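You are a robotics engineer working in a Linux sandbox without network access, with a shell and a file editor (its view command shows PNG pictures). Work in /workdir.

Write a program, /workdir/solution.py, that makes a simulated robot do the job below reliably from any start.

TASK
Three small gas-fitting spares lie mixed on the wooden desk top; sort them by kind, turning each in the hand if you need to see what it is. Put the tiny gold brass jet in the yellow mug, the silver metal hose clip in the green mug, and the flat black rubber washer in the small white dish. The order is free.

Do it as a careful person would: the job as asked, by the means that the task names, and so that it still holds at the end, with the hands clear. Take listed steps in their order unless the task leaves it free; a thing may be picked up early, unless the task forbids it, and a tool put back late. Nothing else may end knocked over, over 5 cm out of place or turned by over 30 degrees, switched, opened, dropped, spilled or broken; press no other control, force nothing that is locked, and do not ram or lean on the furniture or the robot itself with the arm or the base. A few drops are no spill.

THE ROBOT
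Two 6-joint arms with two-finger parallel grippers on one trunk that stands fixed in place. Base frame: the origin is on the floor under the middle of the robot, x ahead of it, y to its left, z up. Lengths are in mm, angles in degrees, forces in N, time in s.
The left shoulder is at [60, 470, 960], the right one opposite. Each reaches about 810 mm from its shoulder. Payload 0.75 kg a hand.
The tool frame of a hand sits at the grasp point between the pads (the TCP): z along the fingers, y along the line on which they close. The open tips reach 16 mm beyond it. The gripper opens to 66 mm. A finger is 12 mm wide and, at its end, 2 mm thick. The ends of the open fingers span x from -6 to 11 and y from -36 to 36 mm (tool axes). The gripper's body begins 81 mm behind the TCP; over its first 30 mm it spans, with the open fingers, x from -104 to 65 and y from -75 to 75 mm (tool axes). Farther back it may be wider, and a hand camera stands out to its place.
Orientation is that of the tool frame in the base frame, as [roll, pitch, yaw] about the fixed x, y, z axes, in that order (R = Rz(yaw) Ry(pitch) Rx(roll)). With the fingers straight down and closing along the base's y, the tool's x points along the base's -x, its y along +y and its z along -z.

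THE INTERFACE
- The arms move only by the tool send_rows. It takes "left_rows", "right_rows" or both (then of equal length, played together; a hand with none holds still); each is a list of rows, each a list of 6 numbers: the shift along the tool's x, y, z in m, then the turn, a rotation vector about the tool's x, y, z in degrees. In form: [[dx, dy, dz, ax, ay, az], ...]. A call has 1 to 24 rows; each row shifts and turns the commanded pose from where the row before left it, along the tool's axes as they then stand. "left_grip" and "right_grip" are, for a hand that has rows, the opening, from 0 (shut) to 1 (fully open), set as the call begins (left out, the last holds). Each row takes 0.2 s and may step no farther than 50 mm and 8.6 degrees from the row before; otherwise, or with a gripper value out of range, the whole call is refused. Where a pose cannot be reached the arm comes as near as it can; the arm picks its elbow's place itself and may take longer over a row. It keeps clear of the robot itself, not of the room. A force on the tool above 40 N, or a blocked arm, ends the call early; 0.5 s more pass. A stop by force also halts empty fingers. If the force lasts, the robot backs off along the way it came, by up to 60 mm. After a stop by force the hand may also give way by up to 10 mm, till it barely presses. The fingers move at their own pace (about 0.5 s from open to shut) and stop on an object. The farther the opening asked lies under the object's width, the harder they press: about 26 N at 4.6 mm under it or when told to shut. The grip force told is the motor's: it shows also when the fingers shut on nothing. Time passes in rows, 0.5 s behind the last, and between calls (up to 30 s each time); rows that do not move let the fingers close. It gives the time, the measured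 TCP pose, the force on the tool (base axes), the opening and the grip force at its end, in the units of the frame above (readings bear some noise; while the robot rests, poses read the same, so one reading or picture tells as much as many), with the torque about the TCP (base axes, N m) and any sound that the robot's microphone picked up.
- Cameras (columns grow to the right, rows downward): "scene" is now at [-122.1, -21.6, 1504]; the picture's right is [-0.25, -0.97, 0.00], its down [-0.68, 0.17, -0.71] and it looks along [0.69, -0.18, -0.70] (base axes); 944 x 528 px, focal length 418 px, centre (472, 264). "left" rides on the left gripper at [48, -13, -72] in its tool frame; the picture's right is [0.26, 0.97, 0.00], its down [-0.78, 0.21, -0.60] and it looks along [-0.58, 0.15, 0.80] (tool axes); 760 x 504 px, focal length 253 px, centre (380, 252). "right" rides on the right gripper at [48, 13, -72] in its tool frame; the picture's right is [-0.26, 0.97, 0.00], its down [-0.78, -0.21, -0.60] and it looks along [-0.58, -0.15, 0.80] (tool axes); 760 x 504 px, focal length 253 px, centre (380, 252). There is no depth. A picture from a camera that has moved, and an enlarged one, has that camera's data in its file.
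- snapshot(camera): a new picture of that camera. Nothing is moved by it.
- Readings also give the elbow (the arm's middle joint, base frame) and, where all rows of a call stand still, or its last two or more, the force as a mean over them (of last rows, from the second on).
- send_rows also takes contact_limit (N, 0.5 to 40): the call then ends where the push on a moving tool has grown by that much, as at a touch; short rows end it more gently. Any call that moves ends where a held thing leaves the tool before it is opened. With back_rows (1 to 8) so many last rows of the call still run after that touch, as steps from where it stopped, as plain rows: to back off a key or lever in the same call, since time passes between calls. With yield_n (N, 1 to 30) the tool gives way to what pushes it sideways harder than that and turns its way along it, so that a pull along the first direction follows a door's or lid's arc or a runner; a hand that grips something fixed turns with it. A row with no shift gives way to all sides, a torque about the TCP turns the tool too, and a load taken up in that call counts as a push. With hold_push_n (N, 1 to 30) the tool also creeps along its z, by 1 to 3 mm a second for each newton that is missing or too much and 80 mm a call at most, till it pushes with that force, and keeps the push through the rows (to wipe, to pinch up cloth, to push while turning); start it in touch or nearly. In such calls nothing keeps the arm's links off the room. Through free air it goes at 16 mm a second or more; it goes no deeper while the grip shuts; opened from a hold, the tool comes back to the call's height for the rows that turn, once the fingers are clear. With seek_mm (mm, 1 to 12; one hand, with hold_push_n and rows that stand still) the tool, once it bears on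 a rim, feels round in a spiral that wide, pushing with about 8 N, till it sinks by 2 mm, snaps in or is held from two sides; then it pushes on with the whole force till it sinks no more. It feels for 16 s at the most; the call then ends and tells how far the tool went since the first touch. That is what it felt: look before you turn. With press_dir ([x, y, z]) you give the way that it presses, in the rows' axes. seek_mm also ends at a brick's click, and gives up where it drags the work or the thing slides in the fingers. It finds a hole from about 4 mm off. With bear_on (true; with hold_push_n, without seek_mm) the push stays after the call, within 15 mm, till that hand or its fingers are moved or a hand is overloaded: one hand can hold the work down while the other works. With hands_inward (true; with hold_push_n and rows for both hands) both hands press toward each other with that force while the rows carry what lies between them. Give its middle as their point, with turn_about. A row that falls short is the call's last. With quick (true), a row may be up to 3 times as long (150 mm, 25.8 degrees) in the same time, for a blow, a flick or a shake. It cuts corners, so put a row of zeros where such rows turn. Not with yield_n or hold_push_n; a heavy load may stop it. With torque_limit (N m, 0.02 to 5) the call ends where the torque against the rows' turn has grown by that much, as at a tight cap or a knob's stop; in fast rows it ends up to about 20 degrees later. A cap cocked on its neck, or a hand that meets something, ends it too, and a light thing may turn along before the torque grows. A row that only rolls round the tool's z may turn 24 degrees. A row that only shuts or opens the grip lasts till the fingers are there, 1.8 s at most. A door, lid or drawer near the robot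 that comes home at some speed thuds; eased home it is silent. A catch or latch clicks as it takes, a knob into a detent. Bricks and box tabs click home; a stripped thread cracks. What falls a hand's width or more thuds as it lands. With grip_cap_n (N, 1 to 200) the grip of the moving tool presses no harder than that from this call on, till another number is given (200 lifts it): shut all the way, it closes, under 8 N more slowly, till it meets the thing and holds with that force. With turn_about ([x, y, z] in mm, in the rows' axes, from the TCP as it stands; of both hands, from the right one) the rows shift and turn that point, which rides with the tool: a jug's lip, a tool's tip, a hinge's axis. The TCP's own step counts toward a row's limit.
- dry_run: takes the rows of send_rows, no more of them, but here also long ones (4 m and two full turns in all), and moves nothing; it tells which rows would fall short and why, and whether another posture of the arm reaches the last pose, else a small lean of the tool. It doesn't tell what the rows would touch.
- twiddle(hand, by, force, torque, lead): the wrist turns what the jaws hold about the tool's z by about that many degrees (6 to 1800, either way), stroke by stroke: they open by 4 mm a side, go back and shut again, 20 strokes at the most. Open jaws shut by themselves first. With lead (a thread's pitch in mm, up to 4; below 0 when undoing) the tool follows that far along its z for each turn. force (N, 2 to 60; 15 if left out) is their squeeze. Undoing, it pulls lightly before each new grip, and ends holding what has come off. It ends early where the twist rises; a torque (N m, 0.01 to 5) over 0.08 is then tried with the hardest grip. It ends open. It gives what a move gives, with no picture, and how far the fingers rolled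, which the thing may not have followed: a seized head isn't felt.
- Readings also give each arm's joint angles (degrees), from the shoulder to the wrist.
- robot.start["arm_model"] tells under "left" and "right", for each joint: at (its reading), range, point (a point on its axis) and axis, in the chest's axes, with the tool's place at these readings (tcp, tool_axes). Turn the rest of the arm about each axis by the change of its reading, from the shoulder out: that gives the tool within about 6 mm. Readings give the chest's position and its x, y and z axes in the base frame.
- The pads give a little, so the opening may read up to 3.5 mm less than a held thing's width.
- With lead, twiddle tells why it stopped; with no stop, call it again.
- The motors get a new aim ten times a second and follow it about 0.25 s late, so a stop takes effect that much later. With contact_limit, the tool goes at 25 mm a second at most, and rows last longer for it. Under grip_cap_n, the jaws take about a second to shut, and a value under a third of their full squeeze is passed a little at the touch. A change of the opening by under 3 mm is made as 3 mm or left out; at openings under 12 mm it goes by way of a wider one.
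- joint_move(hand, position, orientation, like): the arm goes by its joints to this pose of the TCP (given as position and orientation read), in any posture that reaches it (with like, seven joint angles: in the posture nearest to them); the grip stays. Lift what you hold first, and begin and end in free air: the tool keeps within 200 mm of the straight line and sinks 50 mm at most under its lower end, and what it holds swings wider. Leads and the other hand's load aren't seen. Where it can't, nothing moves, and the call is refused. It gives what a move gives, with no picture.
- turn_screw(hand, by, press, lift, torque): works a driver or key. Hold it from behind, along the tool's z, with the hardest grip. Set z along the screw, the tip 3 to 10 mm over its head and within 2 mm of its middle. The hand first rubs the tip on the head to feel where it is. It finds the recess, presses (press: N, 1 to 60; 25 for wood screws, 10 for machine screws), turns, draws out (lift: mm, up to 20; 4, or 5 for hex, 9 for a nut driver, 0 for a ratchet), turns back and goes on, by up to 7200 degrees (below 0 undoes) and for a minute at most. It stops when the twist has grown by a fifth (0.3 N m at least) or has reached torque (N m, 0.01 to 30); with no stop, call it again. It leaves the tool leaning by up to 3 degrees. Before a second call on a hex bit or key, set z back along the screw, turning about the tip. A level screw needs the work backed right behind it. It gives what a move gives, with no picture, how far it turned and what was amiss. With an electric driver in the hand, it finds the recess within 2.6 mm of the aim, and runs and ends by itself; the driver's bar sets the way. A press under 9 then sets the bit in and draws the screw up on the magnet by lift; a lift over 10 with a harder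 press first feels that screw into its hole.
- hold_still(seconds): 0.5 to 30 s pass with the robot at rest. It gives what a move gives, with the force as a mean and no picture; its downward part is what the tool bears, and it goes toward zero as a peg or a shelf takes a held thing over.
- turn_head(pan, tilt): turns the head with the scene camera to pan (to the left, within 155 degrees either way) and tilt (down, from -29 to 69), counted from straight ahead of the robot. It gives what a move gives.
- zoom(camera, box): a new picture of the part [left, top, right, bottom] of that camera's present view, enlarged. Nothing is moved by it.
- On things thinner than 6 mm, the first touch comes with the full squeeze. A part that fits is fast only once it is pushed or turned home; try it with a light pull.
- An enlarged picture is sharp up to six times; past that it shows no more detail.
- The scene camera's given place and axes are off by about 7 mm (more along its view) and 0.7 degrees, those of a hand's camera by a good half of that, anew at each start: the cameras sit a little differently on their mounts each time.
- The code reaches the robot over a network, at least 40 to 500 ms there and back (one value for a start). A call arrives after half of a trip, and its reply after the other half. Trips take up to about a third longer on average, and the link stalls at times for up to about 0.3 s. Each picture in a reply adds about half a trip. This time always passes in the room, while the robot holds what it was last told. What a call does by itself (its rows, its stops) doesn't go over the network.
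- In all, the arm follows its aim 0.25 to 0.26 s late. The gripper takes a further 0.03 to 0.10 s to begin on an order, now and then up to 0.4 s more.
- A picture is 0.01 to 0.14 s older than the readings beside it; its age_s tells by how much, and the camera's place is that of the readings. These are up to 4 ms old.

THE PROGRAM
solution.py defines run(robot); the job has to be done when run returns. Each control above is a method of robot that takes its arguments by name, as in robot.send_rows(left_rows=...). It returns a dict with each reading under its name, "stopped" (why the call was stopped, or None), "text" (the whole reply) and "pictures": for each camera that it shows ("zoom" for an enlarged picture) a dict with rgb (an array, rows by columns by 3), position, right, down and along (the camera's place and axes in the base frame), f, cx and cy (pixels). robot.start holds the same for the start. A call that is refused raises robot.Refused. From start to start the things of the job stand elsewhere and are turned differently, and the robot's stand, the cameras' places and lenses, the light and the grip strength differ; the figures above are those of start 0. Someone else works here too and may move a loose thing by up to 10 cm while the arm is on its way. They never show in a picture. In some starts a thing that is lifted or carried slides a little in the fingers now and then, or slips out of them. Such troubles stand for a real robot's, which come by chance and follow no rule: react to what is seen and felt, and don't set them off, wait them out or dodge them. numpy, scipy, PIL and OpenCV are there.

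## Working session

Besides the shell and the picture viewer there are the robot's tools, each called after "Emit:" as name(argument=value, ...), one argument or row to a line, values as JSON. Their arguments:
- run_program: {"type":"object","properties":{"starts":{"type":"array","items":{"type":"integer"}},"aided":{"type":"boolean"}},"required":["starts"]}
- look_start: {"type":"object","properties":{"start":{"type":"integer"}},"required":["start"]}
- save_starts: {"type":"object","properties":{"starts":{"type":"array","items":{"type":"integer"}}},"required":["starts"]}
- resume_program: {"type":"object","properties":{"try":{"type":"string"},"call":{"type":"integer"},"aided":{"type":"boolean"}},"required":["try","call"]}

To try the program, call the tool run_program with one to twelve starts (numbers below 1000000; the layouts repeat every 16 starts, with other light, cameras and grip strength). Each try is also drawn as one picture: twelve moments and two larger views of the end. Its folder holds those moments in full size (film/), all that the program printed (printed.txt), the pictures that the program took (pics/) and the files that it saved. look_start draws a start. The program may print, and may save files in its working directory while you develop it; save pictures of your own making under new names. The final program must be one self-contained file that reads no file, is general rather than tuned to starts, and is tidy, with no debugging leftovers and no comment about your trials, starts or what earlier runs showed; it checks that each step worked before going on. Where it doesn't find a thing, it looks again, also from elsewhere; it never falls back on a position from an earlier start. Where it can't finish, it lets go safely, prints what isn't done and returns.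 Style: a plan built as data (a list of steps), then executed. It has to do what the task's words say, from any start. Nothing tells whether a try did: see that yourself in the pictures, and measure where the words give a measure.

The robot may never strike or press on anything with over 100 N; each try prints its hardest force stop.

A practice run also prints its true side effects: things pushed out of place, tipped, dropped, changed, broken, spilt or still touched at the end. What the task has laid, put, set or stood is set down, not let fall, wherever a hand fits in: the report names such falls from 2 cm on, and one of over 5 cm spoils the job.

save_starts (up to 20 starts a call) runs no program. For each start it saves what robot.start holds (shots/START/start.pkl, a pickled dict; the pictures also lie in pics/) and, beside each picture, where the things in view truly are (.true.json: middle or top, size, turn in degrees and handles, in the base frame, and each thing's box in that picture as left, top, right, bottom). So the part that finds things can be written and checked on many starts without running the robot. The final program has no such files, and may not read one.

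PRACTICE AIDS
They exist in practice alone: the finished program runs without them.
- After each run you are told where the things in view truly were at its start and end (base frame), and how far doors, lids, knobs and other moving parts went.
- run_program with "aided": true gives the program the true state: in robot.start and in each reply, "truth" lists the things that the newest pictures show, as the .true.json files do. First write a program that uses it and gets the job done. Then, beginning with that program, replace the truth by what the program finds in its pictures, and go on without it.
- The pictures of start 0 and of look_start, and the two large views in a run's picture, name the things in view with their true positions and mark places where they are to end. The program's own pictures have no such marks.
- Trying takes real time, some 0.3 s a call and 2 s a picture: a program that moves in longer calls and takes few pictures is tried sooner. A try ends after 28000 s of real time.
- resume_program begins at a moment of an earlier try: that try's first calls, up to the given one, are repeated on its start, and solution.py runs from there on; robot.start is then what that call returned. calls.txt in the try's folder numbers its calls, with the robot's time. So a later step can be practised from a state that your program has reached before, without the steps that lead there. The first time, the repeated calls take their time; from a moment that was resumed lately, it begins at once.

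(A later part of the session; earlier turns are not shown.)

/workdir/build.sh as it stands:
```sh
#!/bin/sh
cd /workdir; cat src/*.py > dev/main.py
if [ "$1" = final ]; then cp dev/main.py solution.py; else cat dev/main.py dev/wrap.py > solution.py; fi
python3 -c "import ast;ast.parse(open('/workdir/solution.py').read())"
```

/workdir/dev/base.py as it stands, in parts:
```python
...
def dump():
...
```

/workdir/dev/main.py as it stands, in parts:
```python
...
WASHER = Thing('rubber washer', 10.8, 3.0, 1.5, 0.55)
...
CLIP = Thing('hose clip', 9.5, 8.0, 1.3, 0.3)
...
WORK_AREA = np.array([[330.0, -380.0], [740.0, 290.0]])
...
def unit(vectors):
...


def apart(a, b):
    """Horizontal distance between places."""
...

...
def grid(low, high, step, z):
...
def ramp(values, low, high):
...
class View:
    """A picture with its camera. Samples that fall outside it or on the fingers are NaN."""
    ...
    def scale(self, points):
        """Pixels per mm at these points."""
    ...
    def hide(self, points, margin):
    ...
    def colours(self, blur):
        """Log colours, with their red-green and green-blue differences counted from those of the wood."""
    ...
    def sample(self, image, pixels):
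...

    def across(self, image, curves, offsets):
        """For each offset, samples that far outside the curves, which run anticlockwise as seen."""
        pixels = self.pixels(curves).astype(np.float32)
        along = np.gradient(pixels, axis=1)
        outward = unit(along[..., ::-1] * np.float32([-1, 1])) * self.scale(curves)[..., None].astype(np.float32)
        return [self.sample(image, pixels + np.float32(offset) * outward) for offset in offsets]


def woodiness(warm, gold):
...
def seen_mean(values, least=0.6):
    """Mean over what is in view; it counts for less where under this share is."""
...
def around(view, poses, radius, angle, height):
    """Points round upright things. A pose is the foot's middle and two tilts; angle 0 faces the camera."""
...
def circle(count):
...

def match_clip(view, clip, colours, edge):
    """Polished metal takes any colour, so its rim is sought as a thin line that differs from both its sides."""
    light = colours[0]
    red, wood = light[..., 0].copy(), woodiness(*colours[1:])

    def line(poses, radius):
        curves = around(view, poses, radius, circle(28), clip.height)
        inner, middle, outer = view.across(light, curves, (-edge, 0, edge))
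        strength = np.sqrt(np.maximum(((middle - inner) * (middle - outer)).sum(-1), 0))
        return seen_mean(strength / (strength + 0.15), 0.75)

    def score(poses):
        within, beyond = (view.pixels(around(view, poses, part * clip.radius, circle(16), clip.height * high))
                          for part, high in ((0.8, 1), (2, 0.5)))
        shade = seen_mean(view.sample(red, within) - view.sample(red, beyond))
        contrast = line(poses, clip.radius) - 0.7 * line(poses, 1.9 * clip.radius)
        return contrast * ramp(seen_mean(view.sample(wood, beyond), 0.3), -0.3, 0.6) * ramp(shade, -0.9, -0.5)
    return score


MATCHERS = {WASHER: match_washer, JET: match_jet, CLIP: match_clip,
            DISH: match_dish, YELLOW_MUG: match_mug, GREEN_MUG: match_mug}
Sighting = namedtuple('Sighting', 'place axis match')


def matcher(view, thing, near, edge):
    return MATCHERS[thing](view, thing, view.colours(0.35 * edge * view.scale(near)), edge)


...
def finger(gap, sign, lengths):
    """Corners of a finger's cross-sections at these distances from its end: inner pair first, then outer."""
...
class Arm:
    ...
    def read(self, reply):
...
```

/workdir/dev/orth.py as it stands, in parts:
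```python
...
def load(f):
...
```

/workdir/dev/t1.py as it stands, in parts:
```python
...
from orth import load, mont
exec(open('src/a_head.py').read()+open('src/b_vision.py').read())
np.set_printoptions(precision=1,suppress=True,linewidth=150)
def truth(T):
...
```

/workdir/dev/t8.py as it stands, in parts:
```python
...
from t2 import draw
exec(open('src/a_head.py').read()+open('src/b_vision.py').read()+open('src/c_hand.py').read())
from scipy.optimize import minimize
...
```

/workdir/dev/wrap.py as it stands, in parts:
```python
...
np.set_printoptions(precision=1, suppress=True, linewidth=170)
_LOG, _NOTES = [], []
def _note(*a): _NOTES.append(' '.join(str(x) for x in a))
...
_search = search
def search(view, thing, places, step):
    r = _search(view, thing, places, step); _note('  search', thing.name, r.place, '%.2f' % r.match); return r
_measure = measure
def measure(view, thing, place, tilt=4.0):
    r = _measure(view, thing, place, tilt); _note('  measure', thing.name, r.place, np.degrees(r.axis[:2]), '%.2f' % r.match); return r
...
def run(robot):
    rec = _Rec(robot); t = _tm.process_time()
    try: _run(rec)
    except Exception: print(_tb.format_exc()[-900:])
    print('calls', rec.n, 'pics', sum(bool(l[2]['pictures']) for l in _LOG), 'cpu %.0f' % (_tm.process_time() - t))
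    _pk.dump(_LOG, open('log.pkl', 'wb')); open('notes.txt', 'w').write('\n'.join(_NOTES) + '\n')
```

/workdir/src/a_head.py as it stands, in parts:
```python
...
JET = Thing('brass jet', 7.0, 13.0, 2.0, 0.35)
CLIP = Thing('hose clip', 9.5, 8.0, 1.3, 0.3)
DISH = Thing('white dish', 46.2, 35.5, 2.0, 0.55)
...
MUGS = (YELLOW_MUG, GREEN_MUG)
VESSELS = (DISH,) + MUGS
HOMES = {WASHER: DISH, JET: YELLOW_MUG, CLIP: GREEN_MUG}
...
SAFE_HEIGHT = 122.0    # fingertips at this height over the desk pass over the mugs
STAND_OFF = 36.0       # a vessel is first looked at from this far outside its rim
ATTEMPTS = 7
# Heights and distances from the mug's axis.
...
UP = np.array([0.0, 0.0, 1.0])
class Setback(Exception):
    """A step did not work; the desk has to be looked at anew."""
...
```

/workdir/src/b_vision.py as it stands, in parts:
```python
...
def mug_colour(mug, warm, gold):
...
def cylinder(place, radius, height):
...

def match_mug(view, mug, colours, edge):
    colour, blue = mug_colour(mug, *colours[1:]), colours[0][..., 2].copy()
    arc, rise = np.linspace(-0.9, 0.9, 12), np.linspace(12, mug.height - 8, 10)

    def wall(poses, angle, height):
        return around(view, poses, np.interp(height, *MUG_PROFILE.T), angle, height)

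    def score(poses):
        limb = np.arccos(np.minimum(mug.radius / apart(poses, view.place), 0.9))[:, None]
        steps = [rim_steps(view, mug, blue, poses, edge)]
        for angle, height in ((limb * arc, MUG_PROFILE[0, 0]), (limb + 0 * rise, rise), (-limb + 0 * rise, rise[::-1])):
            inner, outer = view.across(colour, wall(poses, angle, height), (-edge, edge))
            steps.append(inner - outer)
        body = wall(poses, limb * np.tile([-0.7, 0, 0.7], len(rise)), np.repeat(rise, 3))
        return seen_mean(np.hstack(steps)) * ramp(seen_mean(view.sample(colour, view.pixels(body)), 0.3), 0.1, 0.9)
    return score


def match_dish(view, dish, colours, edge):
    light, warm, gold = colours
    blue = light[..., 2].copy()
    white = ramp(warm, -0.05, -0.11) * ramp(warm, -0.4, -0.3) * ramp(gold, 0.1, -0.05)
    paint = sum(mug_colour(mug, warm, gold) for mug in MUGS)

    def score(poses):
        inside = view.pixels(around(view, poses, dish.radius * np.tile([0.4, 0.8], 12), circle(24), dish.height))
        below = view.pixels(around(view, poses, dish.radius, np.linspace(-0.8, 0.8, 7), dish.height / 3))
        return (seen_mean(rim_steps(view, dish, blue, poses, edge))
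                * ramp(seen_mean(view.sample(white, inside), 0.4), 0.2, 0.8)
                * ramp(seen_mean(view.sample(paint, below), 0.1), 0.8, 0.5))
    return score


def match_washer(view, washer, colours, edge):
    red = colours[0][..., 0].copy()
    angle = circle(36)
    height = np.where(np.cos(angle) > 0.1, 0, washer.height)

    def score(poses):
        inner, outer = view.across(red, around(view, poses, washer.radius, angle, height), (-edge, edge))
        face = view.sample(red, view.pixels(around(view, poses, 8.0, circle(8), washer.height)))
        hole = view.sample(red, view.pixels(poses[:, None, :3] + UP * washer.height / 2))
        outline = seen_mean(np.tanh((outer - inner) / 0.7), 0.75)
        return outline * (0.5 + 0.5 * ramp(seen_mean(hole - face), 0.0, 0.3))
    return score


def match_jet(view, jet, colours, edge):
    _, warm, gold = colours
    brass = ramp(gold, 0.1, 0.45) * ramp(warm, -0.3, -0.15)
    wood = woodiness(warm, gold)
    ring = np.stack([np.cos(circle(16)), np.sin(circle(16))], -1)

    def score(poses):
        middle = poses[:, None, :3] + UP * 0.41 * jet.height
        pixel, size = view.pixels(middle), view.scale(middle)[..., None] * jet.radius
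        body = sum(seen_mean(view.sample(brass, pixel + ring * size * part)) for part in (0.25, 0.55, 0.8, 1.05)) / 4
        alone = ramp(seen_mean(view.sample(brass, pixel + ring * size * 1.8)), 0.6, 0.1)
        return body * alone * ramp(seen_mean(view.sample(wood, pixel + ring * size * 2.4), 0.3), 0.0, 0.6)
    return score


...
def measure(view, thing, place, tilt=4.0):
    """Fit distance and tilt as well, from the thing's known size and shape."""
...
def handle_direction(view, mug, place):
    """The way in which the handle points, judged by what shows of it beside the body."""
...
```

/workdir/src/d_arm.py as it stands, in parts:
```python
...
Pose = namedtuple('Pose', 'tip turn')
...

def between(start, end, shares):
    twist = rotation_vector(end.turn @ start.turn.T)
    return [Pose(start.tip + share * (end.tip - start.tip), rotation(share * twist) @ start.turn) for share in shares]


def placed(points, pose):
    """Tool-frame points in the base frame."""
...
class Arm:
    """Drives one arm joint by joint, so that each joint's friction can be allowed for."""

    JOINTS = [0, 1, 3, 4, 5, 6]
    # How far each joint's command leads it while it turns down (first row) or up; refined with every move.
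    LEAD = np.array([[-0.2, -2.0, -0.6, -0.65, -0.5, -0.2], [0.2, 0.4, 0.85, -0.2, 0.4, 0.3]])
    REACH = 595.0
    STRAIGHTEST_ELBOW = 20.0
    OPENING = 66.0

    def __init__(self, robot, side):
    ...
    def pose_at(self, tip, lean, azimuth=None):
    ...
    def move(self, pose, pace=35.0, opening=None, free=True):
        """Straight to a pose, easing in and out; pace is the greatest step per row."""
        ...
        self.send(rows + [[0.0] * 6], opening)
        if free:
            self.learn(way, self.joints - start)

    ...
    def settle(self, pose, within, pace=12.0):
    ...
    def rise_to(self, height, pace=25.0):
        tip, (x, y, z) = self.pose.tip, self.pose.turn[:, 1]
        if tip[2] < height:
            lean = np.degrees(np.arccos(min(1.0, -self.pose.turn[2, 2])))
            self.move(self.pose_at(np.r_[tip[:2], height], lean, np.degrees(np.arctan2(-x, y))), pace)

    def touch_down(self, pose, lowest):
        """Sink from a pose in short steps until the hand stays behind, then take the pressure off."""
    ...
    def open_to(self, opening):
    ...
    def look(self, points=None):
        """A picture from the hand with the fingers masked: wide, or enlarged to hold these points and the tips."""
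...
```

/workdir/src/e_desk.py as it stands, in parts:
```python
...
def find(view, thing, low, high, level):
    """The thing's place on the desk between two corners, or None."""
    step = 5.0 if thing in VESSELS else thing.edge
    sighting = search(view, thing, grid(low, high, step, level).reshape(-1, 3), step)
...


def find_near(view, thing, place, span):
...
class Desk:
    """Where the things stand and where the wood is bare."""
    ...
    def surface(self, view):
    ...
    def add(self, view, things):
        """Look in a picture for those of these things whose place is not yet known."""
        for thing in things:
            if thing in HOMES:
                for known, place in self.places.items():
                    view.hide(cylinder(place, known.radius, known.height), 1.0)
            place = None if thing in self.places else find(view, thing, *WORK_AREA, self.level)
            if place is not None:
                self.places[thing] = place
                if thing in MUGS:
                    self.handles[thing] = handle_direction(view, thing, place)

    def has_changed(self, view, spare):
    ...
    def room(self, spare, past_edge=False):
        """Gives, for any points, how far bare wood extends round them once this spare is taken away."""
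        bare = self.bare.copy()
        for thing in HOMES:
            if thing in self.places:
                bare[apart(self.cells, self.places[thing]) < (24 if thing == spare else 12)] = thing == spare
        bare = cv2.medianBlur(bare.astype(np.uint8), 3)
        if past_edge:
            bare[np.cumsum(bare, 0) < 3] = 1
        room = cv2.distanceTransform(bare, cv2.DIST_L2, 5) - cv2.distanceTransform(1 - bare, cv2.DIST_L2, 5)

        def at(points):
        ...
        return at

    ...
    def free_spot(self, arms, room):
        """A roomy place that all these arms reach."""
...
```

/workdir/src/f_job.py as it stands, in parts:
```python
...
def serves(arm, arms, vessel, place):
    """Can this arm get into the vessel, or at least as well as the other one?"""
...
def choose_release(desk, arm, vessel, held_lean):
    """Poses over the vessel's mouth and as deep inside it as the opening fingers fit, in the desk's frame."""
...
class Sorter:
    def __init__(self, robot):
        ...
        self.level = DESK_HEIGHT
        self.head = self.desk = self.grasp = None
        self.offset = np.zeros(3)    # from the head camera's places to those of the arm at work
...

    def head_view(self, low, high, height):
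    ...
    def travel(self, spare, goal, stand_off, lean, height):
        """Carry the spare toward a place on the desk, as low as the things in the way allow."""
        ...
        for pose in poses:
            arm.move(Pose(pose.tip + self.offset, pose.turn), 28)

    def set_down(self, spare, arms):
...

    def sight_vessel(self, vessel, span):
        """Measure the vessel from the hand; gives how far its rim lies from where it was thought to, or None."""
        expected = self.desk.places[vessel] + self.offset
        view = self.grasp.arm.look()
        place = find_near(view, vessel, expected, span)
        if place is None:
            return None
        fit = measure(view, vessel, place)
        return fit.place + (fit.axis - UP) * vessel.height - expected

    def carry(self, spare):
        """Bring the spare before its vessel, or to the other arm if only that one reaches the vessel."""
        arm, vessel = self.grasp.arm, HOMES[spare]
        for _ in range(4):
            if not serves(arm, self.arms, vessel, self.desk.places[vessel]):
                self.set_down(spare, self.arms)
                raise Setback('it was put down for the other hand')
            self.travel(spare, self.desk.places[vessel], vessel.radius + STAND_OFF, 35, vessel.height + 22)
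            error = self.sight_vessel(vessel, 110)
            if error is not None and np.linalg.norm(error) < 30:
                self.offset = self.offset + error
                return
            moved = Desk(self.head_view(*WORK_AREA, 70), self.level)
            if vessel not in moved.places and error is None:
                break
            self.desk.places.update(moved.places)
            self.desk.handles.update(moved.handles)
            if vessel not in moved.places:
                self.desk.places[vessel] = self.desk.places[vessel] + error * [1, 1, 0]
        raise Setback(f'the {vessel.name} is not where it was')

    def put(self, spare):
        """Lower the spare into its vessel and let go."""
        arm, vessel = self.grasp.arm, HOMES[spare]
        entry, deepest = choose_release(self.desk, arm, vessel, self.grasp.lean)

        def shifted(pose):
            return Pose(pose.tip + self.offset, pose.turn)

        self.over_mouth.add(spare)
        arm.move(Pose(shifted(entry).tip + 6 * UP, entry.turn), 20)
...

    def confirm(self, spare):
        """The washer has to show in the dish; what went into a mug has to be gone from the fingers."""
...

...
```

View /tmp/m.png

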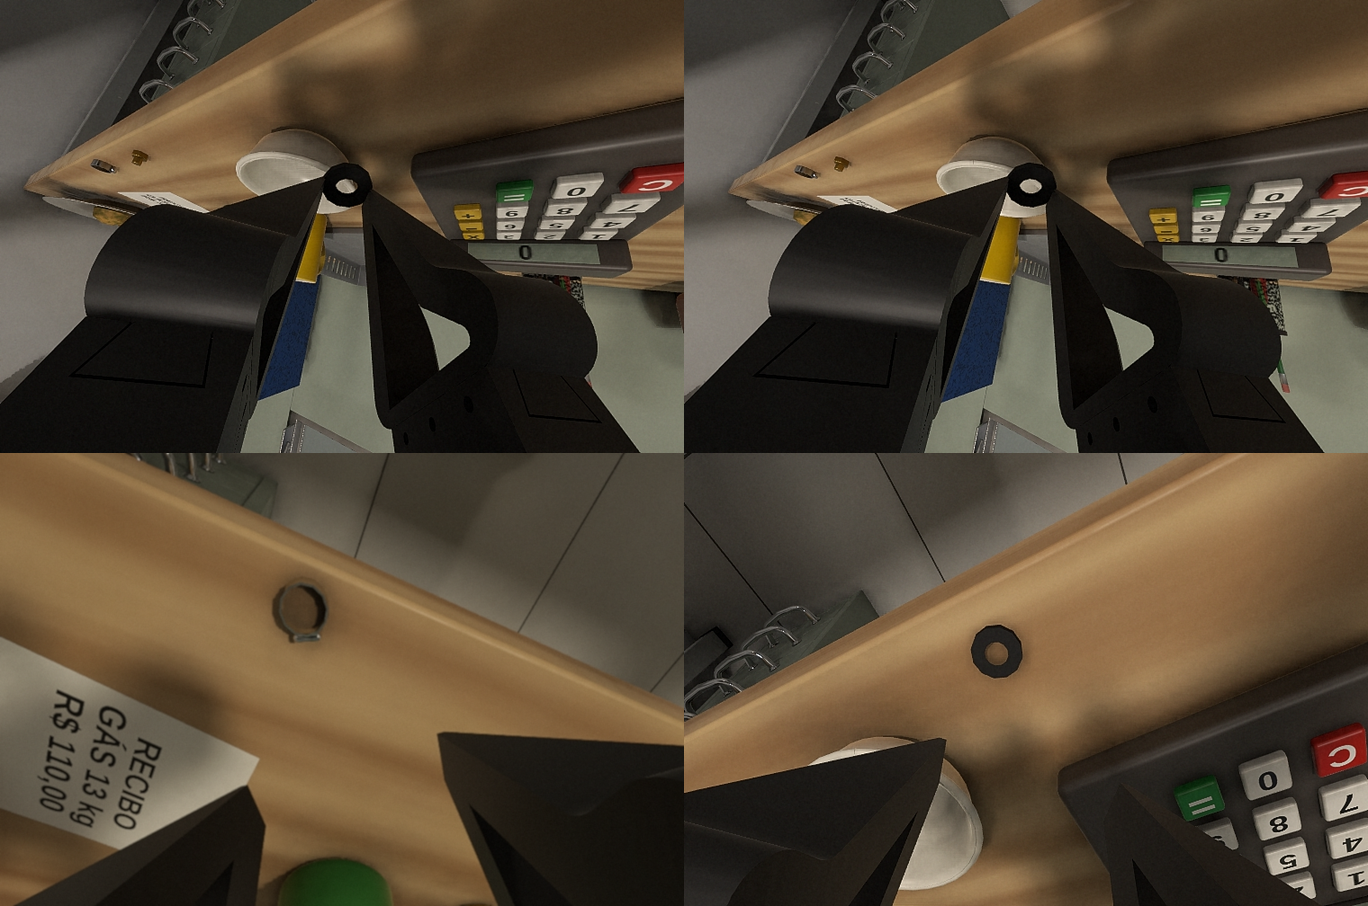

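```bash
cd /workdir; python3 - <<'E'
s=open('src/b_vision.py').read()
a=s.index('def match_clip');b=s.index('MATCHERS =')
s=s[:a]+'''def match_clip(view, clip, colours, edge):
    """Polished metal takes any colour, so only the direction of its edges is compared."""
    light = colours[0]
    red, wood = light[..., 0].copy(), woodiness(*colours[1:])
    down, right = (slope * view.sharpness for slope in np.gradient(view.colours(PP[0] * view.sharpness)[0], axis=(0, 1)))
    tensor = np.dstack([(right * right - down * down).sum(-1), 2 * (right * down).sum(-1), (right * right + down * down).sum(-1)])
    tensor = cv2.GaussianBlur(tensor, (0, 0), max(PP[1] * edge * view.sharpness, 0.4))
    grain = tensor[..., :2] / (tensor[..., 2:] + PP[2] ** 2)

    def agreement(poses, angle, height):
        pixels, outward = view.outline(around(view, poses, clip.radius, angle, height))
        x, y = outward[..., 0], outward[..., 1]
        return (view.sample(grain, pixels) * np.stack([x * x - y * y, 2 * x * y], -1)).sum(-1)

    def score(poses):
        edges = np.hstack([agreement(poses, circle(24), clip.height), agreement(poses, np.linspace(-1.2, 1.2, 9), 0)])
        within, beyond = (view.pixels(around(view, poses, part * clip.radius, circle(12), clip.height * high))
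                          for part, high in ((0.8, 1), (2, 0.5)))
        shade = seen_mean(view.sample(red, within) - view.sample(red, beyond))
        return seen_mean(edges, 0.75) * ramp(seen_mean(view.sample(wood, beyond), 0.3), 0.3, 0.8) * ramp(shade, -1.1, -0.7)
    return score


'''+s[b:]
s=s.replace('''    def across(self, image, curves, offsets):
        """For each offset, samples that far outside the curves, which run anticlockwise as seen."""
        pixels = self.pixels(curves).astype(np.float32)
        along = np.gradient(pixels, axis=1)
        outward = unit(along[..., ::-1] * np.float32([-1, 1])) * self.scale(curves)[..., None].astype(np.float32)
''','''    def outline(self, curves):
        """Pixels of curves that run anticlockwise as seen, and the outward direction at each."""
        pixels = self.pixels(curves).astype(np.float32)
        return pixels, unit(np.gradient(pixels, axis=1)[..., ::-1] * np.float32([-1, 1]))

    def across(self, image, curves, offsets):
        """For each offset, samples that far outside the curves."""
        pixels, outward = self.outline(curves)
        outward *= self.scale(curves)[..., None]
''')
s=s.replace('''    return MATCHERS[thing](view, thing, view.colours(0.35 * edge * view.scale(near)), edge)
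''','''    view.sharpness = float(view.scale(near))
    return MATCHERS[thing](view, thing, view.colours(0.35 * edge * view.sharpness), edge)
''')
open('src/b_vision.py','w').write(s)
s=open('dev/wrap.py').read()
s=s.replace('''    r = _search(view, thing, places, step); _note(''','''    r = _search(view, thing, places, step)
    _CASES.append(dict(call=max(i for i, l in enumerate(_LOG) if l[2]['pictures']), thing=thing.name, place=view.place, axes=view.axes, hidden=cv2.imencode('.png', view.hidden)[1], low=places.min(0), high=places.max(0), step=step, found=r.place, match=r.match))
    _note(''').replace("_LOG, _NOTES = [], []","_LOG, _NOTES, _CASES = [], [], []").replace("_pk.dump(_LOG,","_pk.dump(dict(log=_LOG, cases=_CASES),")
open('dev/wrap.py','w').write(s)
E
./build.sh
cat > dev/t10.py <<'E'
import sys,pickle,time; sys.path.insert(0,'dev')
from orth import load, mont
from t1 import truth
exec(open('dev/main.py').read())
np.set_printoptions(precision=1,suppress=True,linewidth=150)
C=[]
for f in ('runs/006_start1/log.pkl','runs/006_start11/log.pkl'):
    D=load(f)
    for k,e in D.items():
        if k=='scenezoom' or (k.startswith('hose') and '-10' not in k):
            v=View(e['pic'])
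            if e['side']:
                for sg in (-1,1): v.hide(e['p']+finger(e['gap'],sg,[0,18,45,70]).reshape(-1,3)@e['R'].T,3)
            C.append((k,v,truth(e['truth'])[CLIP],e['side']))
L=pickle.load(open('runs/007_start2/log.pkl','rb'))
for i in (7,99):
    c=dict(list(L[i][2]['pictures'].values())[0]);c['rgb']=cv2.imdecode(c['rgb'],1);C.append((str(i),View(c),np.array([416,-221,804.]),i==99))
L=dict(pickle.load(open(f'runs/002_start0/log.pkl','rb')));C.append(('s0',View(list(L['zoom']['pictures'].values())[0]),np.array([421,-176,804.]),None))
for PP in eval(sys.argv[1]):
  print(PP)
  for k,v,T,side in C:
    t=time.time();P=(grid(T-50,T+50,1.5,800) if side else grid(*WORK_AREA,1.5,800)).reshape(-1,3)
    s=search(v,CLIP,P[apart(P,T)<35],1.5);s2=search(v,CLIP,P[apart(P,s.place)>20],1.5)
    print('  %-20s'%k,(s.place-T)[:2],'%.2f'%s.match,'second %.2f'%s2.match,s2.place[:2],'%.1f'%(time.time()-t))
E
python3 dev/t10.py "[(.25,.45,.07),(.25,.45,.04)]"
```

```text
(0.25, 0.45, 0.07)
  scenezoom            [ 3.8 -1.3] 0.81 second 0.58 [470.7 112.7] 1.0
  hose clip|70|wide    [4.6 2.2] 0.77 second 0.29 [529.5 -69.5] 0.2
  hose clip|70|zoom    [4.4 2.3] 0.79 second 0.28 [509.3 -26.1] 0.2
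  hose clip|25|wide    [5.1 0.5] 0.77 second 0.38 [507.6 -32. ] 0.2
  hose clip|25|zoom    [5.9 0.8] 0.91 second 0.36 [507.5 -32. ] 0.3
  scenezoom            [  1.6 -14.4] 0.64 second 0.60 [500.9  96.3] 1.0
  hose clip|70|wide    [-0.1  2.5] 0.81 second 0.32 [588.1 -19. ] 0.2
  hose clip|70|zoom    [-0.   2.8] 0.80 second 0.25 [588.2 -19.9] 0.2
  hose clip|25|wide    [-0.6  3.6] 0.83 second 0.36 [615.2  20.6] 0.2
  hose clip|25|zoom    [-0.5  3.7] 0.86 second 0.34 [571.6  -7.7] 0.3
  7                    [ 3.6 23.4] 0.77 second 0.58 [428.7 160.6] 1.0
  99                   [-7.4 -5.6] 0.69 second 0.32 [ 376.2 -260.5] 0.2
  s0                   [-1.4  3.8] 0.78 second 0.54 [417.2   8.8] 1.0
(0.25, 0.45, 0.04)
  scenezoom            [ 3.8 -1.3] 0.83 second 0.61 [470.6 112.8] 1.0
  hose clip|70|wide    [4.5 2.2] 0.78 second 0.35 [529.3 -69.4] 0.2
  hose clip|70|zoom    [4.4 2.2] 0.81 second 0.33 [509.5 -81.8] 0.2
  hose clip|25|wide    [5.1 0.5] 0.78 second 0.42 [507.7 -31.9] 0.2
  hose clip|25|zoom    [5.8 0.8] 0.92 second 0.41 [507.6 -31.9] 0.3
  scenezoom            [  1.6 -14.3] 0.68 second 0.64 [500.9  96.2] 1.0
  hose clip|70|wide    [-0.1  2.5] 0.82 second 0.37 [588.  -19.1] 0.2
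  hose clip|70|zoom    [-0.   2.8] 0.82 second 0.29 [587.7 -18.2] 0.2
  hose clip|25|wide    [-0.6  3.6] 0.84 second 0.40 [590.7 -10.3] 0.2
  hose clip|25|zoom    [-0.5  3.7] 0.86 second 0.39 [571.6  -7.7] 0.3
  7                    [ 3.7 23.4] 0.80 second 0.63 [428.8 160.6] 1.0
  99                   [-9.8 -2.2] 0.75 second 0.34 [ 462.4 -260.6] 0.2
  s0                   [-1.4  3.8] 0.80 second 0.59 [417.4   8.7] 1.0
```

```bash
cd /workdir; python3 - <<'E'
s=open('src/b_vision.py').read()
a=s.index('def match_clip');b=s.index('MATCHERS =')
s=s[:a]+'''def match_clip(view, clip, edge, scale):
    """Polished metal takes any colour, so only the direction of its edges is compared."""
    light, warm, gold = view.colours(0.25 * scale)
    red, wood = light[..., 0].copy(), woodiness(warm, gold)
    down, right = np.gradient(light * scale, axis=(0, 1))
    tensor = np.dstack([part.sum(-1) for part in (right ** 2 - down ** 2, 2 * right * down, right ** 2 + down ** 2)])
    tensor = cv2.GaussianBlur(tensor, (0, 0), max(0.4 * edge * scale, 0.4))
    grain = tensor[..., :2] / (tensor[..., 2:] + 0.07 ** 2)

    def agreement(poses, angle, height):
        pixels, outward = view.outline(around(view, poses, clip.radius, angle, height))
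        x, y = outward[..., 0], outward[..., 1]
        return (view.sample(grain, pixels) * np.stack([x * x - y * y, 2 * x * y], -1)).sum(-1)

    def score(poses):
        edges = np.hstack([agreement(poses, circle(24), clip.height), agreement(poses, np.linspace(-1.2, 1.2, 9), 0)])
        within, beyond = (view.pixels(around(view, poses, part * clip.radius, circle(12), 3.0)) for part in (0.8, 2))
        black = seen_mean(ramp(view.sample(red, beyond) - view.sample(red, within), 0.6, 0.9))
        return seen_mean(edges, 0.75) * ramp(seen_mean(view.sample(wood, beyond), 0.3), 0.3, 0.8) * ramp(black, 0.8, 0.5)
    return score


'''+s[b:]
s=s.replace('''    view.sharpness = float(view.scale(near))
    return MATCHERS[thing](view, thing, view.colours(0.35 * edge * view.sharpness), edge)
''','''    """A function that rates poses of the thing; a wider edge forgives more."""
    return MATCHERS[thing](view, thing, edge, float(view.scale(near)))
''')
s=s.replace('''def match_mug(view, mug, colours, edge):
    colour, blue = mug_colour(mug, *colours[1:]), colours[0][..., 2].copy()
''','''def match_mug(view, mug, edge, scale):
    light, warm, gold = view.colours(0.35 * edge * scale)
    colour, blue = mug_colour(mug, warm, gold), light[..., 2].copy()
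''').replace('''def match_dish(view, dish, colours, edge):
    light, warm, gold = colours
''','''def match_dish(view, dish, edge, scale):
    light, warm, gold = view.colours(0.35 * edge * scale)
''').replace('''def match_washer(view, washer, colours, edge):
    red = colours[0][..., 0].copy()
''','''def match_washer(view, washer, edge, scale):
    red = view.colours(0.35 * edge * scale)[0][..., 0].copy()
''').replace('''def match_jet(view, jet, colours, edge):
    _, warm, gold = colours
''','''def match_jet(view, jet, edge, scale):
    _, warm, gold = view.colours(0.35 * edge * scale)
''')
open('src/b_vision.py','w').write(s)
s=open('src/a_head.py').read()
s=s.replace("9.5, 8.0, 1.3, 0.3)","9.5, 8.0, 1.5, 0.45)").replace("STAND_OFF = 36.0       # a vessel is first looked at from this far outside its rim\n","")
open('src/a_head.py','w').write(s)
s=open('src/d_arm.py').read()
s=s.replace("[[-0.2, -2.0, -0.6, -0.65, -0.5, -0.2], [0.2, 0.4, 0.85, -0.2, 0.4, 0.3]]","[[-0.15, -2.5, -0.8, -0.2, -0.5, -0.2], [0.15, -0.2, 0.3, 0.2, 0.3, 0.2]]")
s=s.replace("        if free:\n","        if free and self.in_step and pace <= 30:\n")
open('src/d_arm.py','w').write(s)
s=open('src/f_job.py').read()
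a=s.index('    def sight_vessel');b=s.index('    def confirm')
s=s[:a]+'''    def sight_vessel(self, vessel, span):
        """Measure the vessel from the hand; gives how far its rim lies from where it was thought to, or None."""
        expected = self.desk.places[vessel] + self.offset
        view = self.grasp.arm.look()
        place = find_near(view, vessel, expected, 25)
        if place is None and span > 25:
            place = find_near(view, vessel, expected, span)
        if place is None:
            return None
        fit = measure(view, vessel, place)
        return fit.place + (fit.axis - UP) * vessel.height - expected

    def shifted(self, pose):
        return Pose(pose.tip + self.offset, pose.turn)

    def carry(self, spare):
        """Bring the spare over its vessel, or to the other arm if only that one reaches the vessel."""
        arm, vessel, desk = self.grasp.arm, HOMES[spare], self.desk
        for _ in range(4):
            now = Desk(self.head_view(*WORK_AREA, 70), self.level)
            for thing, place in now.places.items():
                if thing not in desk.places or apart(place, desk.places[thing]) > 8:
                    desk.add_place(thing, place, now.handles.get(thing))
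            if not serves(arm, self.arms, vessel, desk.places[vessel]):
                self.set_down(spare, self.arms)
                raise Setback('it was put down for the other hand')
            self.entry, self.deepest = choose_release(desk, arm, vessel, self.grasp.lean)
            self.travel(spare, desk.places[vessel], vessel.radius + 36, lean_of(self.entry), vessel.height + 22)
            self.over_mouth.add(spare)
            arm.move(self.shifted(Pose(self.entry.tip + 8 * UP, self.entry.turn)), 22)
            error = self.sight_vessel(vessel, 115)
            if error is not None and np.linalg.norm(error) < 25:
                self.offset = self.offset + error
                return
            self.over_mouth.discard(spare)
            if error is not None:
                desk.add_place(vessel, desk.places[vessel] + error * [1, 1, 0], desk.handles.get(vessel))
            else:
                self.travel(spare, desk.free_spot([arm], desk.room(spare)), 0, self.grasp.lean, 55)
        raise Setback(f'the {vessel.name} is not where it was')

    def put(self, spare):
        """Lower the spare into its vessel and let go."""
        arm, vessel = self.grasp.arm, HOMES[spare]
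        entry, deepest = self.shifted(self.entry), self.shifted(self.deepest)
        arm.settle(entry, 2.5)
        if vessel == DISH:
            above = Pose(deepest.tip + 8 * UP, deepest.turn)
            arm.settle(above, 3, 8)
            arm.touch_down(above, above.tip[2] - 25)
        else:
            arm.move(deepest, 8, free=False)
        place = find_near(arm.look(), vessel, self.desk.places[vessel] + self.offset, 20)
        if place is None or apart(placed(arm.load, arm.pose).mean(0), place) > vessel.radius - 12:
            arm.move(entry, 10, free=False)
            raise Setback(f'the fingers are not in the {vessel.name}')
        arm.open_to(arm.gap + 9)
        arm.move(entry, 10, free=False)

'''+s[b:]
s=s.replace("self.head = self.desk = self.grasp = None","self.head = self.desk = self.grasp = self.entry = self.deepest = None")
s=s.replace("arm.move(Pose(pose.tip + self.offset, pose.turn), 28)","arm.move(self.shifted(pose), 28)")
open('src/f_job.py','w').write(s)
s=open('src/e_desk.py').read()
s=s.replace('''                self.places[thing] = place
                if thing in MUGS:
                    self.handles[thing] = handle_direction(view, thing, place)
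''','''                self.add_place(thing, place, handle_direction(view, thing, place) if thing in MUGS else None)

    def add_place(self, thing, place, handle):
        self.places[thing] = place
        if thing in VESSELS:
            self.bare[apart(self.cells, place) < thing.radius] = False
        if handle is not None:
            self.handles[thing] = handle
''')
open('src/e_desk.py','w').write(s)
s=open('src/d_arm.py').read()
s=s.replace('''def between(''','''def lean_of(pose):
    return float(np.degrees(np.arccos(min(1.0, -pose.turn[2, 2]))))


def between(''').replace('''        tip, (x, y, z) = self.pose.tip, self.pose.turn[:, 1]
        if tip[2] < height:
            lean = np.degrees(np.arccos(min(1.0, -self.pose.turn[2, 2])))
            self.move(self.pose_at(np.r_[tip[:2], height], lean, np.degrees(np.arctan2(-x, y))), pace)
''','''        tip, across = self.pose.tip, self.pose.turn[:, 1]
        if tip[2] < height:
            azimuth = np.degrees(np.arctan2(-across[0], across[1]))
            self.move(self.pose_at(np.r_[tip[:2], height], lean_of(self.pose), azimuth), pace)
''')
open('src/d_arm.py','w').write(s)
E
./build.sh; python3 dev/t10.py "[0]"
```

```text
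0
  scenezoom            [ 3.9 -1.3] 0.81 second 0.66 [465.4 111.2] 1.0
  hose clip|70|wide    [4.5 2.2] 0.77 second 0.29 [529.5 -69.4] 0.2
  hose clip|70|zoom    [4.4 2.3] 0.78 second 0.28 [509.2 -26. ] 0.2
  hose clip|25|wide    [5.2 0.5] 0.77 second 0.38 [507.6 -32. ] 0.2
  hose clip|25|zoom    [5.8 0.8] 0.91 second 0.36 [507.5 -32.3] 0.2
  scenezoom            [  1.6 -14.3] 0.64 second 0.66 [495.2  94.4] 1.0
  hose clip|70|wide    [-0.1  2.5] 0.81 second 0.31 [588.7 -18.6] 0.2
  hose clip|70|zoom    [-0.   2.8] 0.80 second 0.25 [587.8 -18.4] 0.2
  hose clip|25|wide    [-0.6  3.6] 0.83 second 0.36 [615.8  20.4] 0.2
  hose clip|25|zoom    [-0.5  3.7] 0.86 second 0.34 [571.5  -7.7] 0.2
  7                    [ 3.6 23.4] 0.77 second 0.68 [423.1 158.8] 1.0
  99                   [-8.8 -3.1] 0.80 second 0.32 [ 376.8 -260.1] 0.2
  s0                   [-1.4  3.8] 0.78 second 0.71 [411.7   5.8] 1.0
```

```bash
cd /workdir; python3 - <<'E'
s=open('src/b_vision.py').read()
s=s.replace("    red, wood = light[..., 0].copy(), woodiness(warm, gold)\n","    wood = woodiness(warm, gold)\n")
a=s.index("        within, beyond = (view");b=s.index("    return score\n\n\nMATCHERS")
s=s[:a]+'''        beyond = view.pixels(around(view, poses, 2 * clip.radius, circle(12), 3.0))
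        return seen_mean(edges, 0.75) * ramp(seen_mean(view.sample(wood, beyond), 0.3), 0.3, 0.8)
'''+s[b:]
open('src/b_vision.py','w').write(s)
s=open('src/e_desk.py').read()
s=s.replace('''    step = 5.0 if thing in VESSELS''','''    lookalike = find(view, WASHER, low - 10, high + 10, level) if thing == CLIP else None
    if lookalike is not None:
        view.hide(cylinder(lookalike, WASHER.radius, WASHER.height), 1.5)
    step = 5.0 if thing in VESSELS''')
s=s.replace('''            if thing in HOMES:
                for known, place in self.places.items():
                    view.hide(cylinder(place, known.radius, known.height), 1.0)
            place = None if thing in self.places else find(view, thing, *WORK_AREA, self.level)
''','''            if thing in self.places:
                continue
            if thing in HOMES:
                for vessel in set(VESSELS) & set(self.places):
                    view.hide(cylinder(self.places[vessel] + UP * 15, vessel.radius, vessel.height - 15), 1.0)
            place = find(view, thing, *WORK_AREA, self.level)
''')
open('src/e_desk.py','w').write(s)
E
./build.sh; cat > dev/sm.sh <<'E'
#!/bin/sh
# short summary of a run's notes
grep -E "==|!!|GRASP|RELEASE|STOPPED|heard|measure|search" runs/$1/notes.txt | awk '/^==/{printf "\n%s %s(%s):",$2,$4,$6; next} /search/{gsub(/[\[\]]/,"");printf " %s %s",$3,$NF; next} {printf " {%s}",$0}' | sed 's/  */ /g'
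E
chmod +x dev/sm.sh
```

```text
(no output)
```

Emit:
run_program(
  starts=[2,9],
  aided=true,
)

```text
start 2: the program ran to its end; ended at 264 s after 111 calls; force stops 0; side effects: none; picture: runs/008_start2/film.png
truly, at the start (base frame, mm): brass jet middle [421.0, -126.0, 806.0], turned 81.0 degrees; mug middle [608.0, -40.0, 847.0], turned 0.0 degrees; hose clip middle [416.0, -221.0, 804.0], turned -66.0 degrees; mug middle [598.0, -150.0, 847.0], turned 0.0 degrees; gas washer middle [426.0, 140.0, 801.0], turned -4.0 degrees; small dish middle [471.0, 59.0, 818.0], turned 161.0 degrees; calculator equals key middle [518.0, 202.0, 825.0], slid to -0.0 (shut 0.0, open 3.0); calculator zero key middle [516.0, 231.0, 825.0], slid to -0.0 (shut 0.0, open 3.0); calculator plus key middle [549.0, 175.0, 825.0], slid to -0.0 (shut 0.0, open 3.0); calculator clear key middle [514.0, 259.0, 825.0], slid to -0.0 (shut 0.0, open 3.0); calculator nine key middle [547.0, 204.0, 825.0], slid to -0.0 (shut 0.0, open 3.0); calculator eight key middle [545.0, 233.0, 825.0], slid to -0.0 (shut 0.0, open 3.0); calculator minus key middle [578.0, 177.0, 825.0], slid to -0.0 (shut 0.0, open 3.0); calculator seven key middle [543.0, 261.0, 825.0], slid to -0.0 (shut 0.0, open 3.0); calculator six key middle [575.0, 206.0, 825.0], slid to -0.0 (shut 0.0, open 3.0); calculator five key middle [573.0, 235.0, 825.0], slid to -0.0 (shut 0.0, open 3.0)
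truly, at the end (base frame, mm): brass jet middle [421.0, -126.0, 806.0], turned 81.0 degrees; mug middle [608.0, -40.0, 847.0], turned 0.0 degrees; hose clip middle [416.0, -221.0, 804.0], turned -66.0 degrees; mug middle [598.0, -150.0, 847.0], turned 0.0 degrees; gas washer middle [426.0, 140.0, 801.0], turned -4.0 degrees; small dish middle [471.0, 59.0, 818.0], turned 161.0 degrees; calculator clear key middle [514.0, 259.0, 825.0], slid to -0.0 (shut 0.0, open 3.0); calculator zero key middle [516.0, 231.0, 825.0], slid to -0.0 (shut 0.0, open 3.0); calculator equals key middle [518.0, 202.0, 825.0], slid to -0.0 (shut 0.0, open 3.0); garlic roll middle [508.0, -491.0, 823.0]; calculator seven key middle [543.0, 261.0, 825.0], slid to -0.0 (shut 0.0, open 3.0); gas receipt middle [530.0, -300.0, 800.0], its own corners [[469.0, -360.0, 800.0], [567.0, -378.0, 800.0], [591.0, -240.0, 800.0], [493.0, -222.0, 800.0]], 100% lying open; calculator eight key middle [545.0, 233.0, 825.0], slid to -0.0 (shut 0.0, open 3.0); calculator nine key middle [547.0, 204.0, 825.0], slid to -0.0 (shut 0.0, open 3.0); calculator four key middle [571.0, 264.0, 825.0], slid to -0.0 (shut 0.0, open 3.0); calculator five key middle [573.0, 235.0, 825.0], slid to -0.0 (shut 0.0, open 3.0)
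truly, parts that move: calculator equals key slides from 0 (shut) to 3 (open) mm: -0 at the start, -0 to -0 on the way, -0 at the end; calculator zero key slides from 0 (shut) to 3 (open) mm: -0 at the start, -0 to -0 on the way, -0 at the end; calculator plus key slides from 0 (shut) to 3 (open) mm: -0 at the start, -0 to -0 on the way, -0 at the end; calculator clear key slides from 0 (shut) to 3 (open) mm: -0 at the start, -0 to -0 on the way, -0 at the end; calculator nine key slides from 0 (shut) to 3 (open) mm: -0 at the start, -0 to -0 on the way, -0 at the end; calculator eight key slides from 0 (shut) to 3 (open) mm: -0 at the start, -0 to -0 on the way, -0 at the end; calculator minus key slides from 0 (shut) to 3 (open) mm: -0 at the start, -0 to -0 on the way, -0 at the end; calculator seven key slides from 0 (shut) to 3 (open) mm: -0 at the start, -0 to -0 on the way, -0 at the end
rubber washer: something on the desk was moved
brass jet: something on the desk was moved
hose clip: something on the desk was moved
rubber washer: something on the desk was moved
brass jet: something on the desk was moved
hose clip: something on the desk was moved
rubber washer: something on the desk was moved
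brass jet: something on the desk was moved
hose clip: something on the desk was moved
rubber washer: something on the desk was moved
brass jet: something on the desk was moved
hose clip: something on the desk was moved
rubber washer: something on the desk was moved
brass jet: something on the desk was moved
hose clip: something on the desk was moved
rubber washer: something on the desk was moved
brass jet: something on the desk was moved
hose clip: something on the desk was moved
rubber washer: something on the desk was moved
brass jet: something on the desk was moved
hose clip: something on the desk was moved
NOT DONE: rubber washer into the white dish
NOT DONE: brass jet into the yellow mug
NOT DONE: hose clip into the green mug
calls 111 pics 44 cpu 66

start 9: the program ran to its end; ended at 272 s after 111 calls; force stops 0; side effects: none; picture: runs/008_start9/film.png
truly, at the start (base frame, mm): brass jet middle [493.0, 89.0, 806.0], turned -136.0 degrees; mug middle [608.0, -40.0, 847.0], turned 0.0 degrees; hose clip middle [492.0, -161.0, 804.0], turned 124.0 degrees; mug middle [598.0, -150.0, 847.0], turned 0.0 degrees; gas washer middle [486.0, 11.0, 801.0], turned 160.0 degrees; small dish middle [573.0, 65.0, 818.0], turned 2.0 degrees; calculator equals key middle [518.0, 201.0, 825.0], slid to -0.0 (shut 0.0, open 3.0); calculator zero key middle [516.0, 230.0, 825.0], slid to -0.0 (shut 0.0, open 3.0); calculator clear key middle [514.0, 259.0, 825.0], slid to -0.0 (shut 0.0, open 3.0); calculator plus key middle [549.0, 175.0, 825.0], slid to -0.0 (shut 0.0, open 3.0); calculator nine key middle [547.0, 204.0, 825.0], slid to -0.0 (shut 0.0, open 3.0); calculator eight key middle [545.0, 232.0, 825.0], slid to -0.0 (shut 0.0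, open 3.0); calculator seven key middle [543.0, 261.0, 825.0], slid to -0.0 (shut 0.0, open 3.0); calculator minus key middle [578.0, 177.0, 825.0], slid to -0.0 (shut 0.0, open 3.0); calculator six key middle [576.0, 206.0, 825.0], slid to -0.0 (shut 0.0, open 3.0); calculator five key middle [574.0, 234.0, 825.0], slid to -0.0 (shut 0.0, open 3.0)
truly, at the end (base frame, mm): brass jet middle [493.0, 89.0, 806.0], turned -136.0 degrees; mug middle [608.0, -40.0, 847.0], turned 0.0 degrees; hose clip middle [492.0, -161.0, 804.0], turned 124.0 degrees; mug middle [598.0, -150.0, 847.0], turned 0.0 degrees; gas washer middle [486.0, 11.0, 801.0], turned 160.0 degrees; small dish middle [573.0, 65.0, 818.0], turned 2.0 degrees; calculator clear key middle [514.0, 259.0, 825.0], slid to -0.0 (shut 0.0, open 3.0); calculator zero key middle [516.0, 230.0, 825.0], slid to -0.0 (shut 0.0, open 3.0); calculator seven key middle [543.0, 261.0, 825.0], slid to -0.0 (shut 0.0, open 3.0); calculator equals key middle [518.0, 201.0, 825.0], slid to -0.0 (shut 0.0, open 3.0); calculator eight key middle [545.0, 232.0, 825.0], slid to -0.0 (shut 0.0, open 3.0); gas receipt middle [530.0, -300.0, 800.0], its own corners [[469.0, -360.0, 800.0], [567.0, -378.0, 800.0], [591.0, -240.0, 800.0], [493.0, -222.0, 800.0]], 100% lying open; garlic roll middle [508.0, -491.0, 823.0]; calculator nine key middle [547.0, 204.0, 825.0], slid to -0.0 (shut 0.0, open 3.0); calculator four key middle [571.0, 263.0, 825.0], slid to -0.0 (shut 0.0, open 3.0); calculator five key middle [574.0, 234.0, 825.0], slid to -0.0 (shut 0.0, open 3.0)
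truly, parts that move: calculator equals key slides from 0 (shut) to 3 (open) mm: -0 at the start, -0 to -0 on the way, -0 at the end; calculator zero key slides from 0 (shut) to 3 (open) mm: -0 at the start, -0 to -0 on the way, -0 at the end; calculator clear key slides from 0 (shut) to 3 (open) mm: -0 at the start, -0 to -0 on the way, -0 at the end; calculator plus key slides from 0 (shut) to 3 (open) mm: -0 at the start, -0 to -0 on the way, -0 at the end; calculator nine key slides from 0 (shut) to 3 (open) mm: -0 at the start, -0 to -0 on the way, -0 at the end; calculator eight key slides from 0 (shut) to 3 (open) mm: -0 at the start, -0 to -0 on the way, -0 at the end; calculator seven key slides from 0 (shut) to 3 (open) mm: -0 at the start, -0 to -0 on the way, -0 at the end; calculator minus key slides from 0 (shut) to 3 (open) mm: -0 at the start, -0 to -0 on the way, -0 at the end
rubber washer: something on the desk was moved
brass jet: something on the desk was moved
hose clip: something on the desk was moved
rubber washer: something on the desk was moved
brass jet: something on the desk was moved
hose clip: something on the desk was moved
rubber washer: something on the desk was moved
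brass jet: something on the desk was moved
hose clip: something on the desk was moved
rubber washer: something on the desk was moved
brass jet: something on the desk was moved
hose clip: something on the desk was moved
rubber washer: something on the desk was moved
brass jet: something on the desk was moved
hose clip: something on the desk was moved
rubber washer: something on the desk was moved
brass jet: something on the desk was moved
hose clip: something on the desk was moved
rubber washer: something on the desk was moved
brass jet: something on the desk was moved
hose clip: something on the desk was moved
NOT DONE: rubber washer into the white dish
NOT DONE: brass jet into the yellow mug
NOT DONE: hose clip into the green mug
calls 111 pics 44 cpu 68
```

```bash
cd /workdir; cat > dev/lib.py <<'E'
import sys,pickle,time,glob; sys.path.insert(0,'/workdir/dev')
from mont import mont
exec(open('/workdir/dev/main.py').read())
np.set_printoptions(precision=1,suppress=True,linewidth=170)
THINGS={t.name:t for t in MATCHERS}
def log(r):
    L=pickle.load(open(f'/workdir/runs/{r}/log.pkl','rb'));return L if isinstance(L,dict) else dict(log=L,cases=[])
def pic(L,i,key=None):
    P=L['log'][i][2]['pictures'];c=dict(P[key] if key else list(P.values())[0]);c['rgb']=cv2.imdecode(c['rgb'],1);return c
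def case_view(L,c):
    v=View(pic(L,c['call']));v.place,v.axes,v.hidden=c['place'],c['axes'],cv2.imdecode(c['hidden'],0);return v
def draw(im,v,th,place,axis=UP,col=(255,0,255)):
    pose=np.r_[place,np.degrees(axis[:2])][None]
    for h in ((0,th.height) if th!=DISH else (th.height,)):
        for p in v.pixels(around(v,pose,th.radius,circle(48),h))[0]: cv2.circle(im,tuple((p+.5).astype(int).tolist()),1,col,-1)
E
cat > dev/t11.py <<'E'
from lib import *
for r in ('008_start2','008_start9'):
    L=log(r);H=[i for i,l in enumerate(L['log']) if l[0]=='zoom' and l[1]['camera']=='scene'][:6]
    for a,b in zip(H[::2],H[1::2]):
        v=View(pic(L,a));d=Desk(v,800);w=View(pic(L,b));bare,painted,light=d.surface(w);kernel=np.ones((5,5),np.uint8)
        out=[]
        for B in (d.bare,d.surface(View(pic(L,a)))[0]):
            was_bare, was_covered = (cv2.erode(mask.astype(np.uint8), kernel) > 0 for mask in (B, ~B))
            lit = light > np.median(d.light[B]) - 0.6
            out+=[int((was_covered & bare & lit).sum()*9),int((was_bare & painted).sum()*9)]
        print(r,a,b,out)
E
cd dev; python3 t11.py; cd ..; python3 - <<'E'
s=open('src/e_desk.py').read()
s=s.replace('''        if thing in VESSELS:
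            self.bare[apart(self.cells, place) < thing.radius] = False
''','')
s=s.replace('''        for thing in HOMES:
            if thing in self.places:
                bare[apart(self.cells, self.places[thing]) < (24 if thing == spare else 12)] = thing == spare
''','''        if spare in self.places:
            bare[apart(self.cells, self.places[spare]) < 24] = True
        for thing in set(self.places) - {spare}:
            bare[apart(self.cells, self.places[thing]) < max(thing.radius, 12)] = False
''')
open('src/e_desk.py','w').write(s)
E
./build.sh
```

```text
008_start2 7 9 [1035, 0, 0, 0]
008_start2 12 14 [1026, 0, 0, 0]
008_start2 17 19 [1035, 0, 0, 0]
008_start9 7 9 [711, 0, 18, 0]
008_start9 12 14 [1404, 0, 9, 0]
008_start9 17 19 [1341, 0, 0, 0]
```

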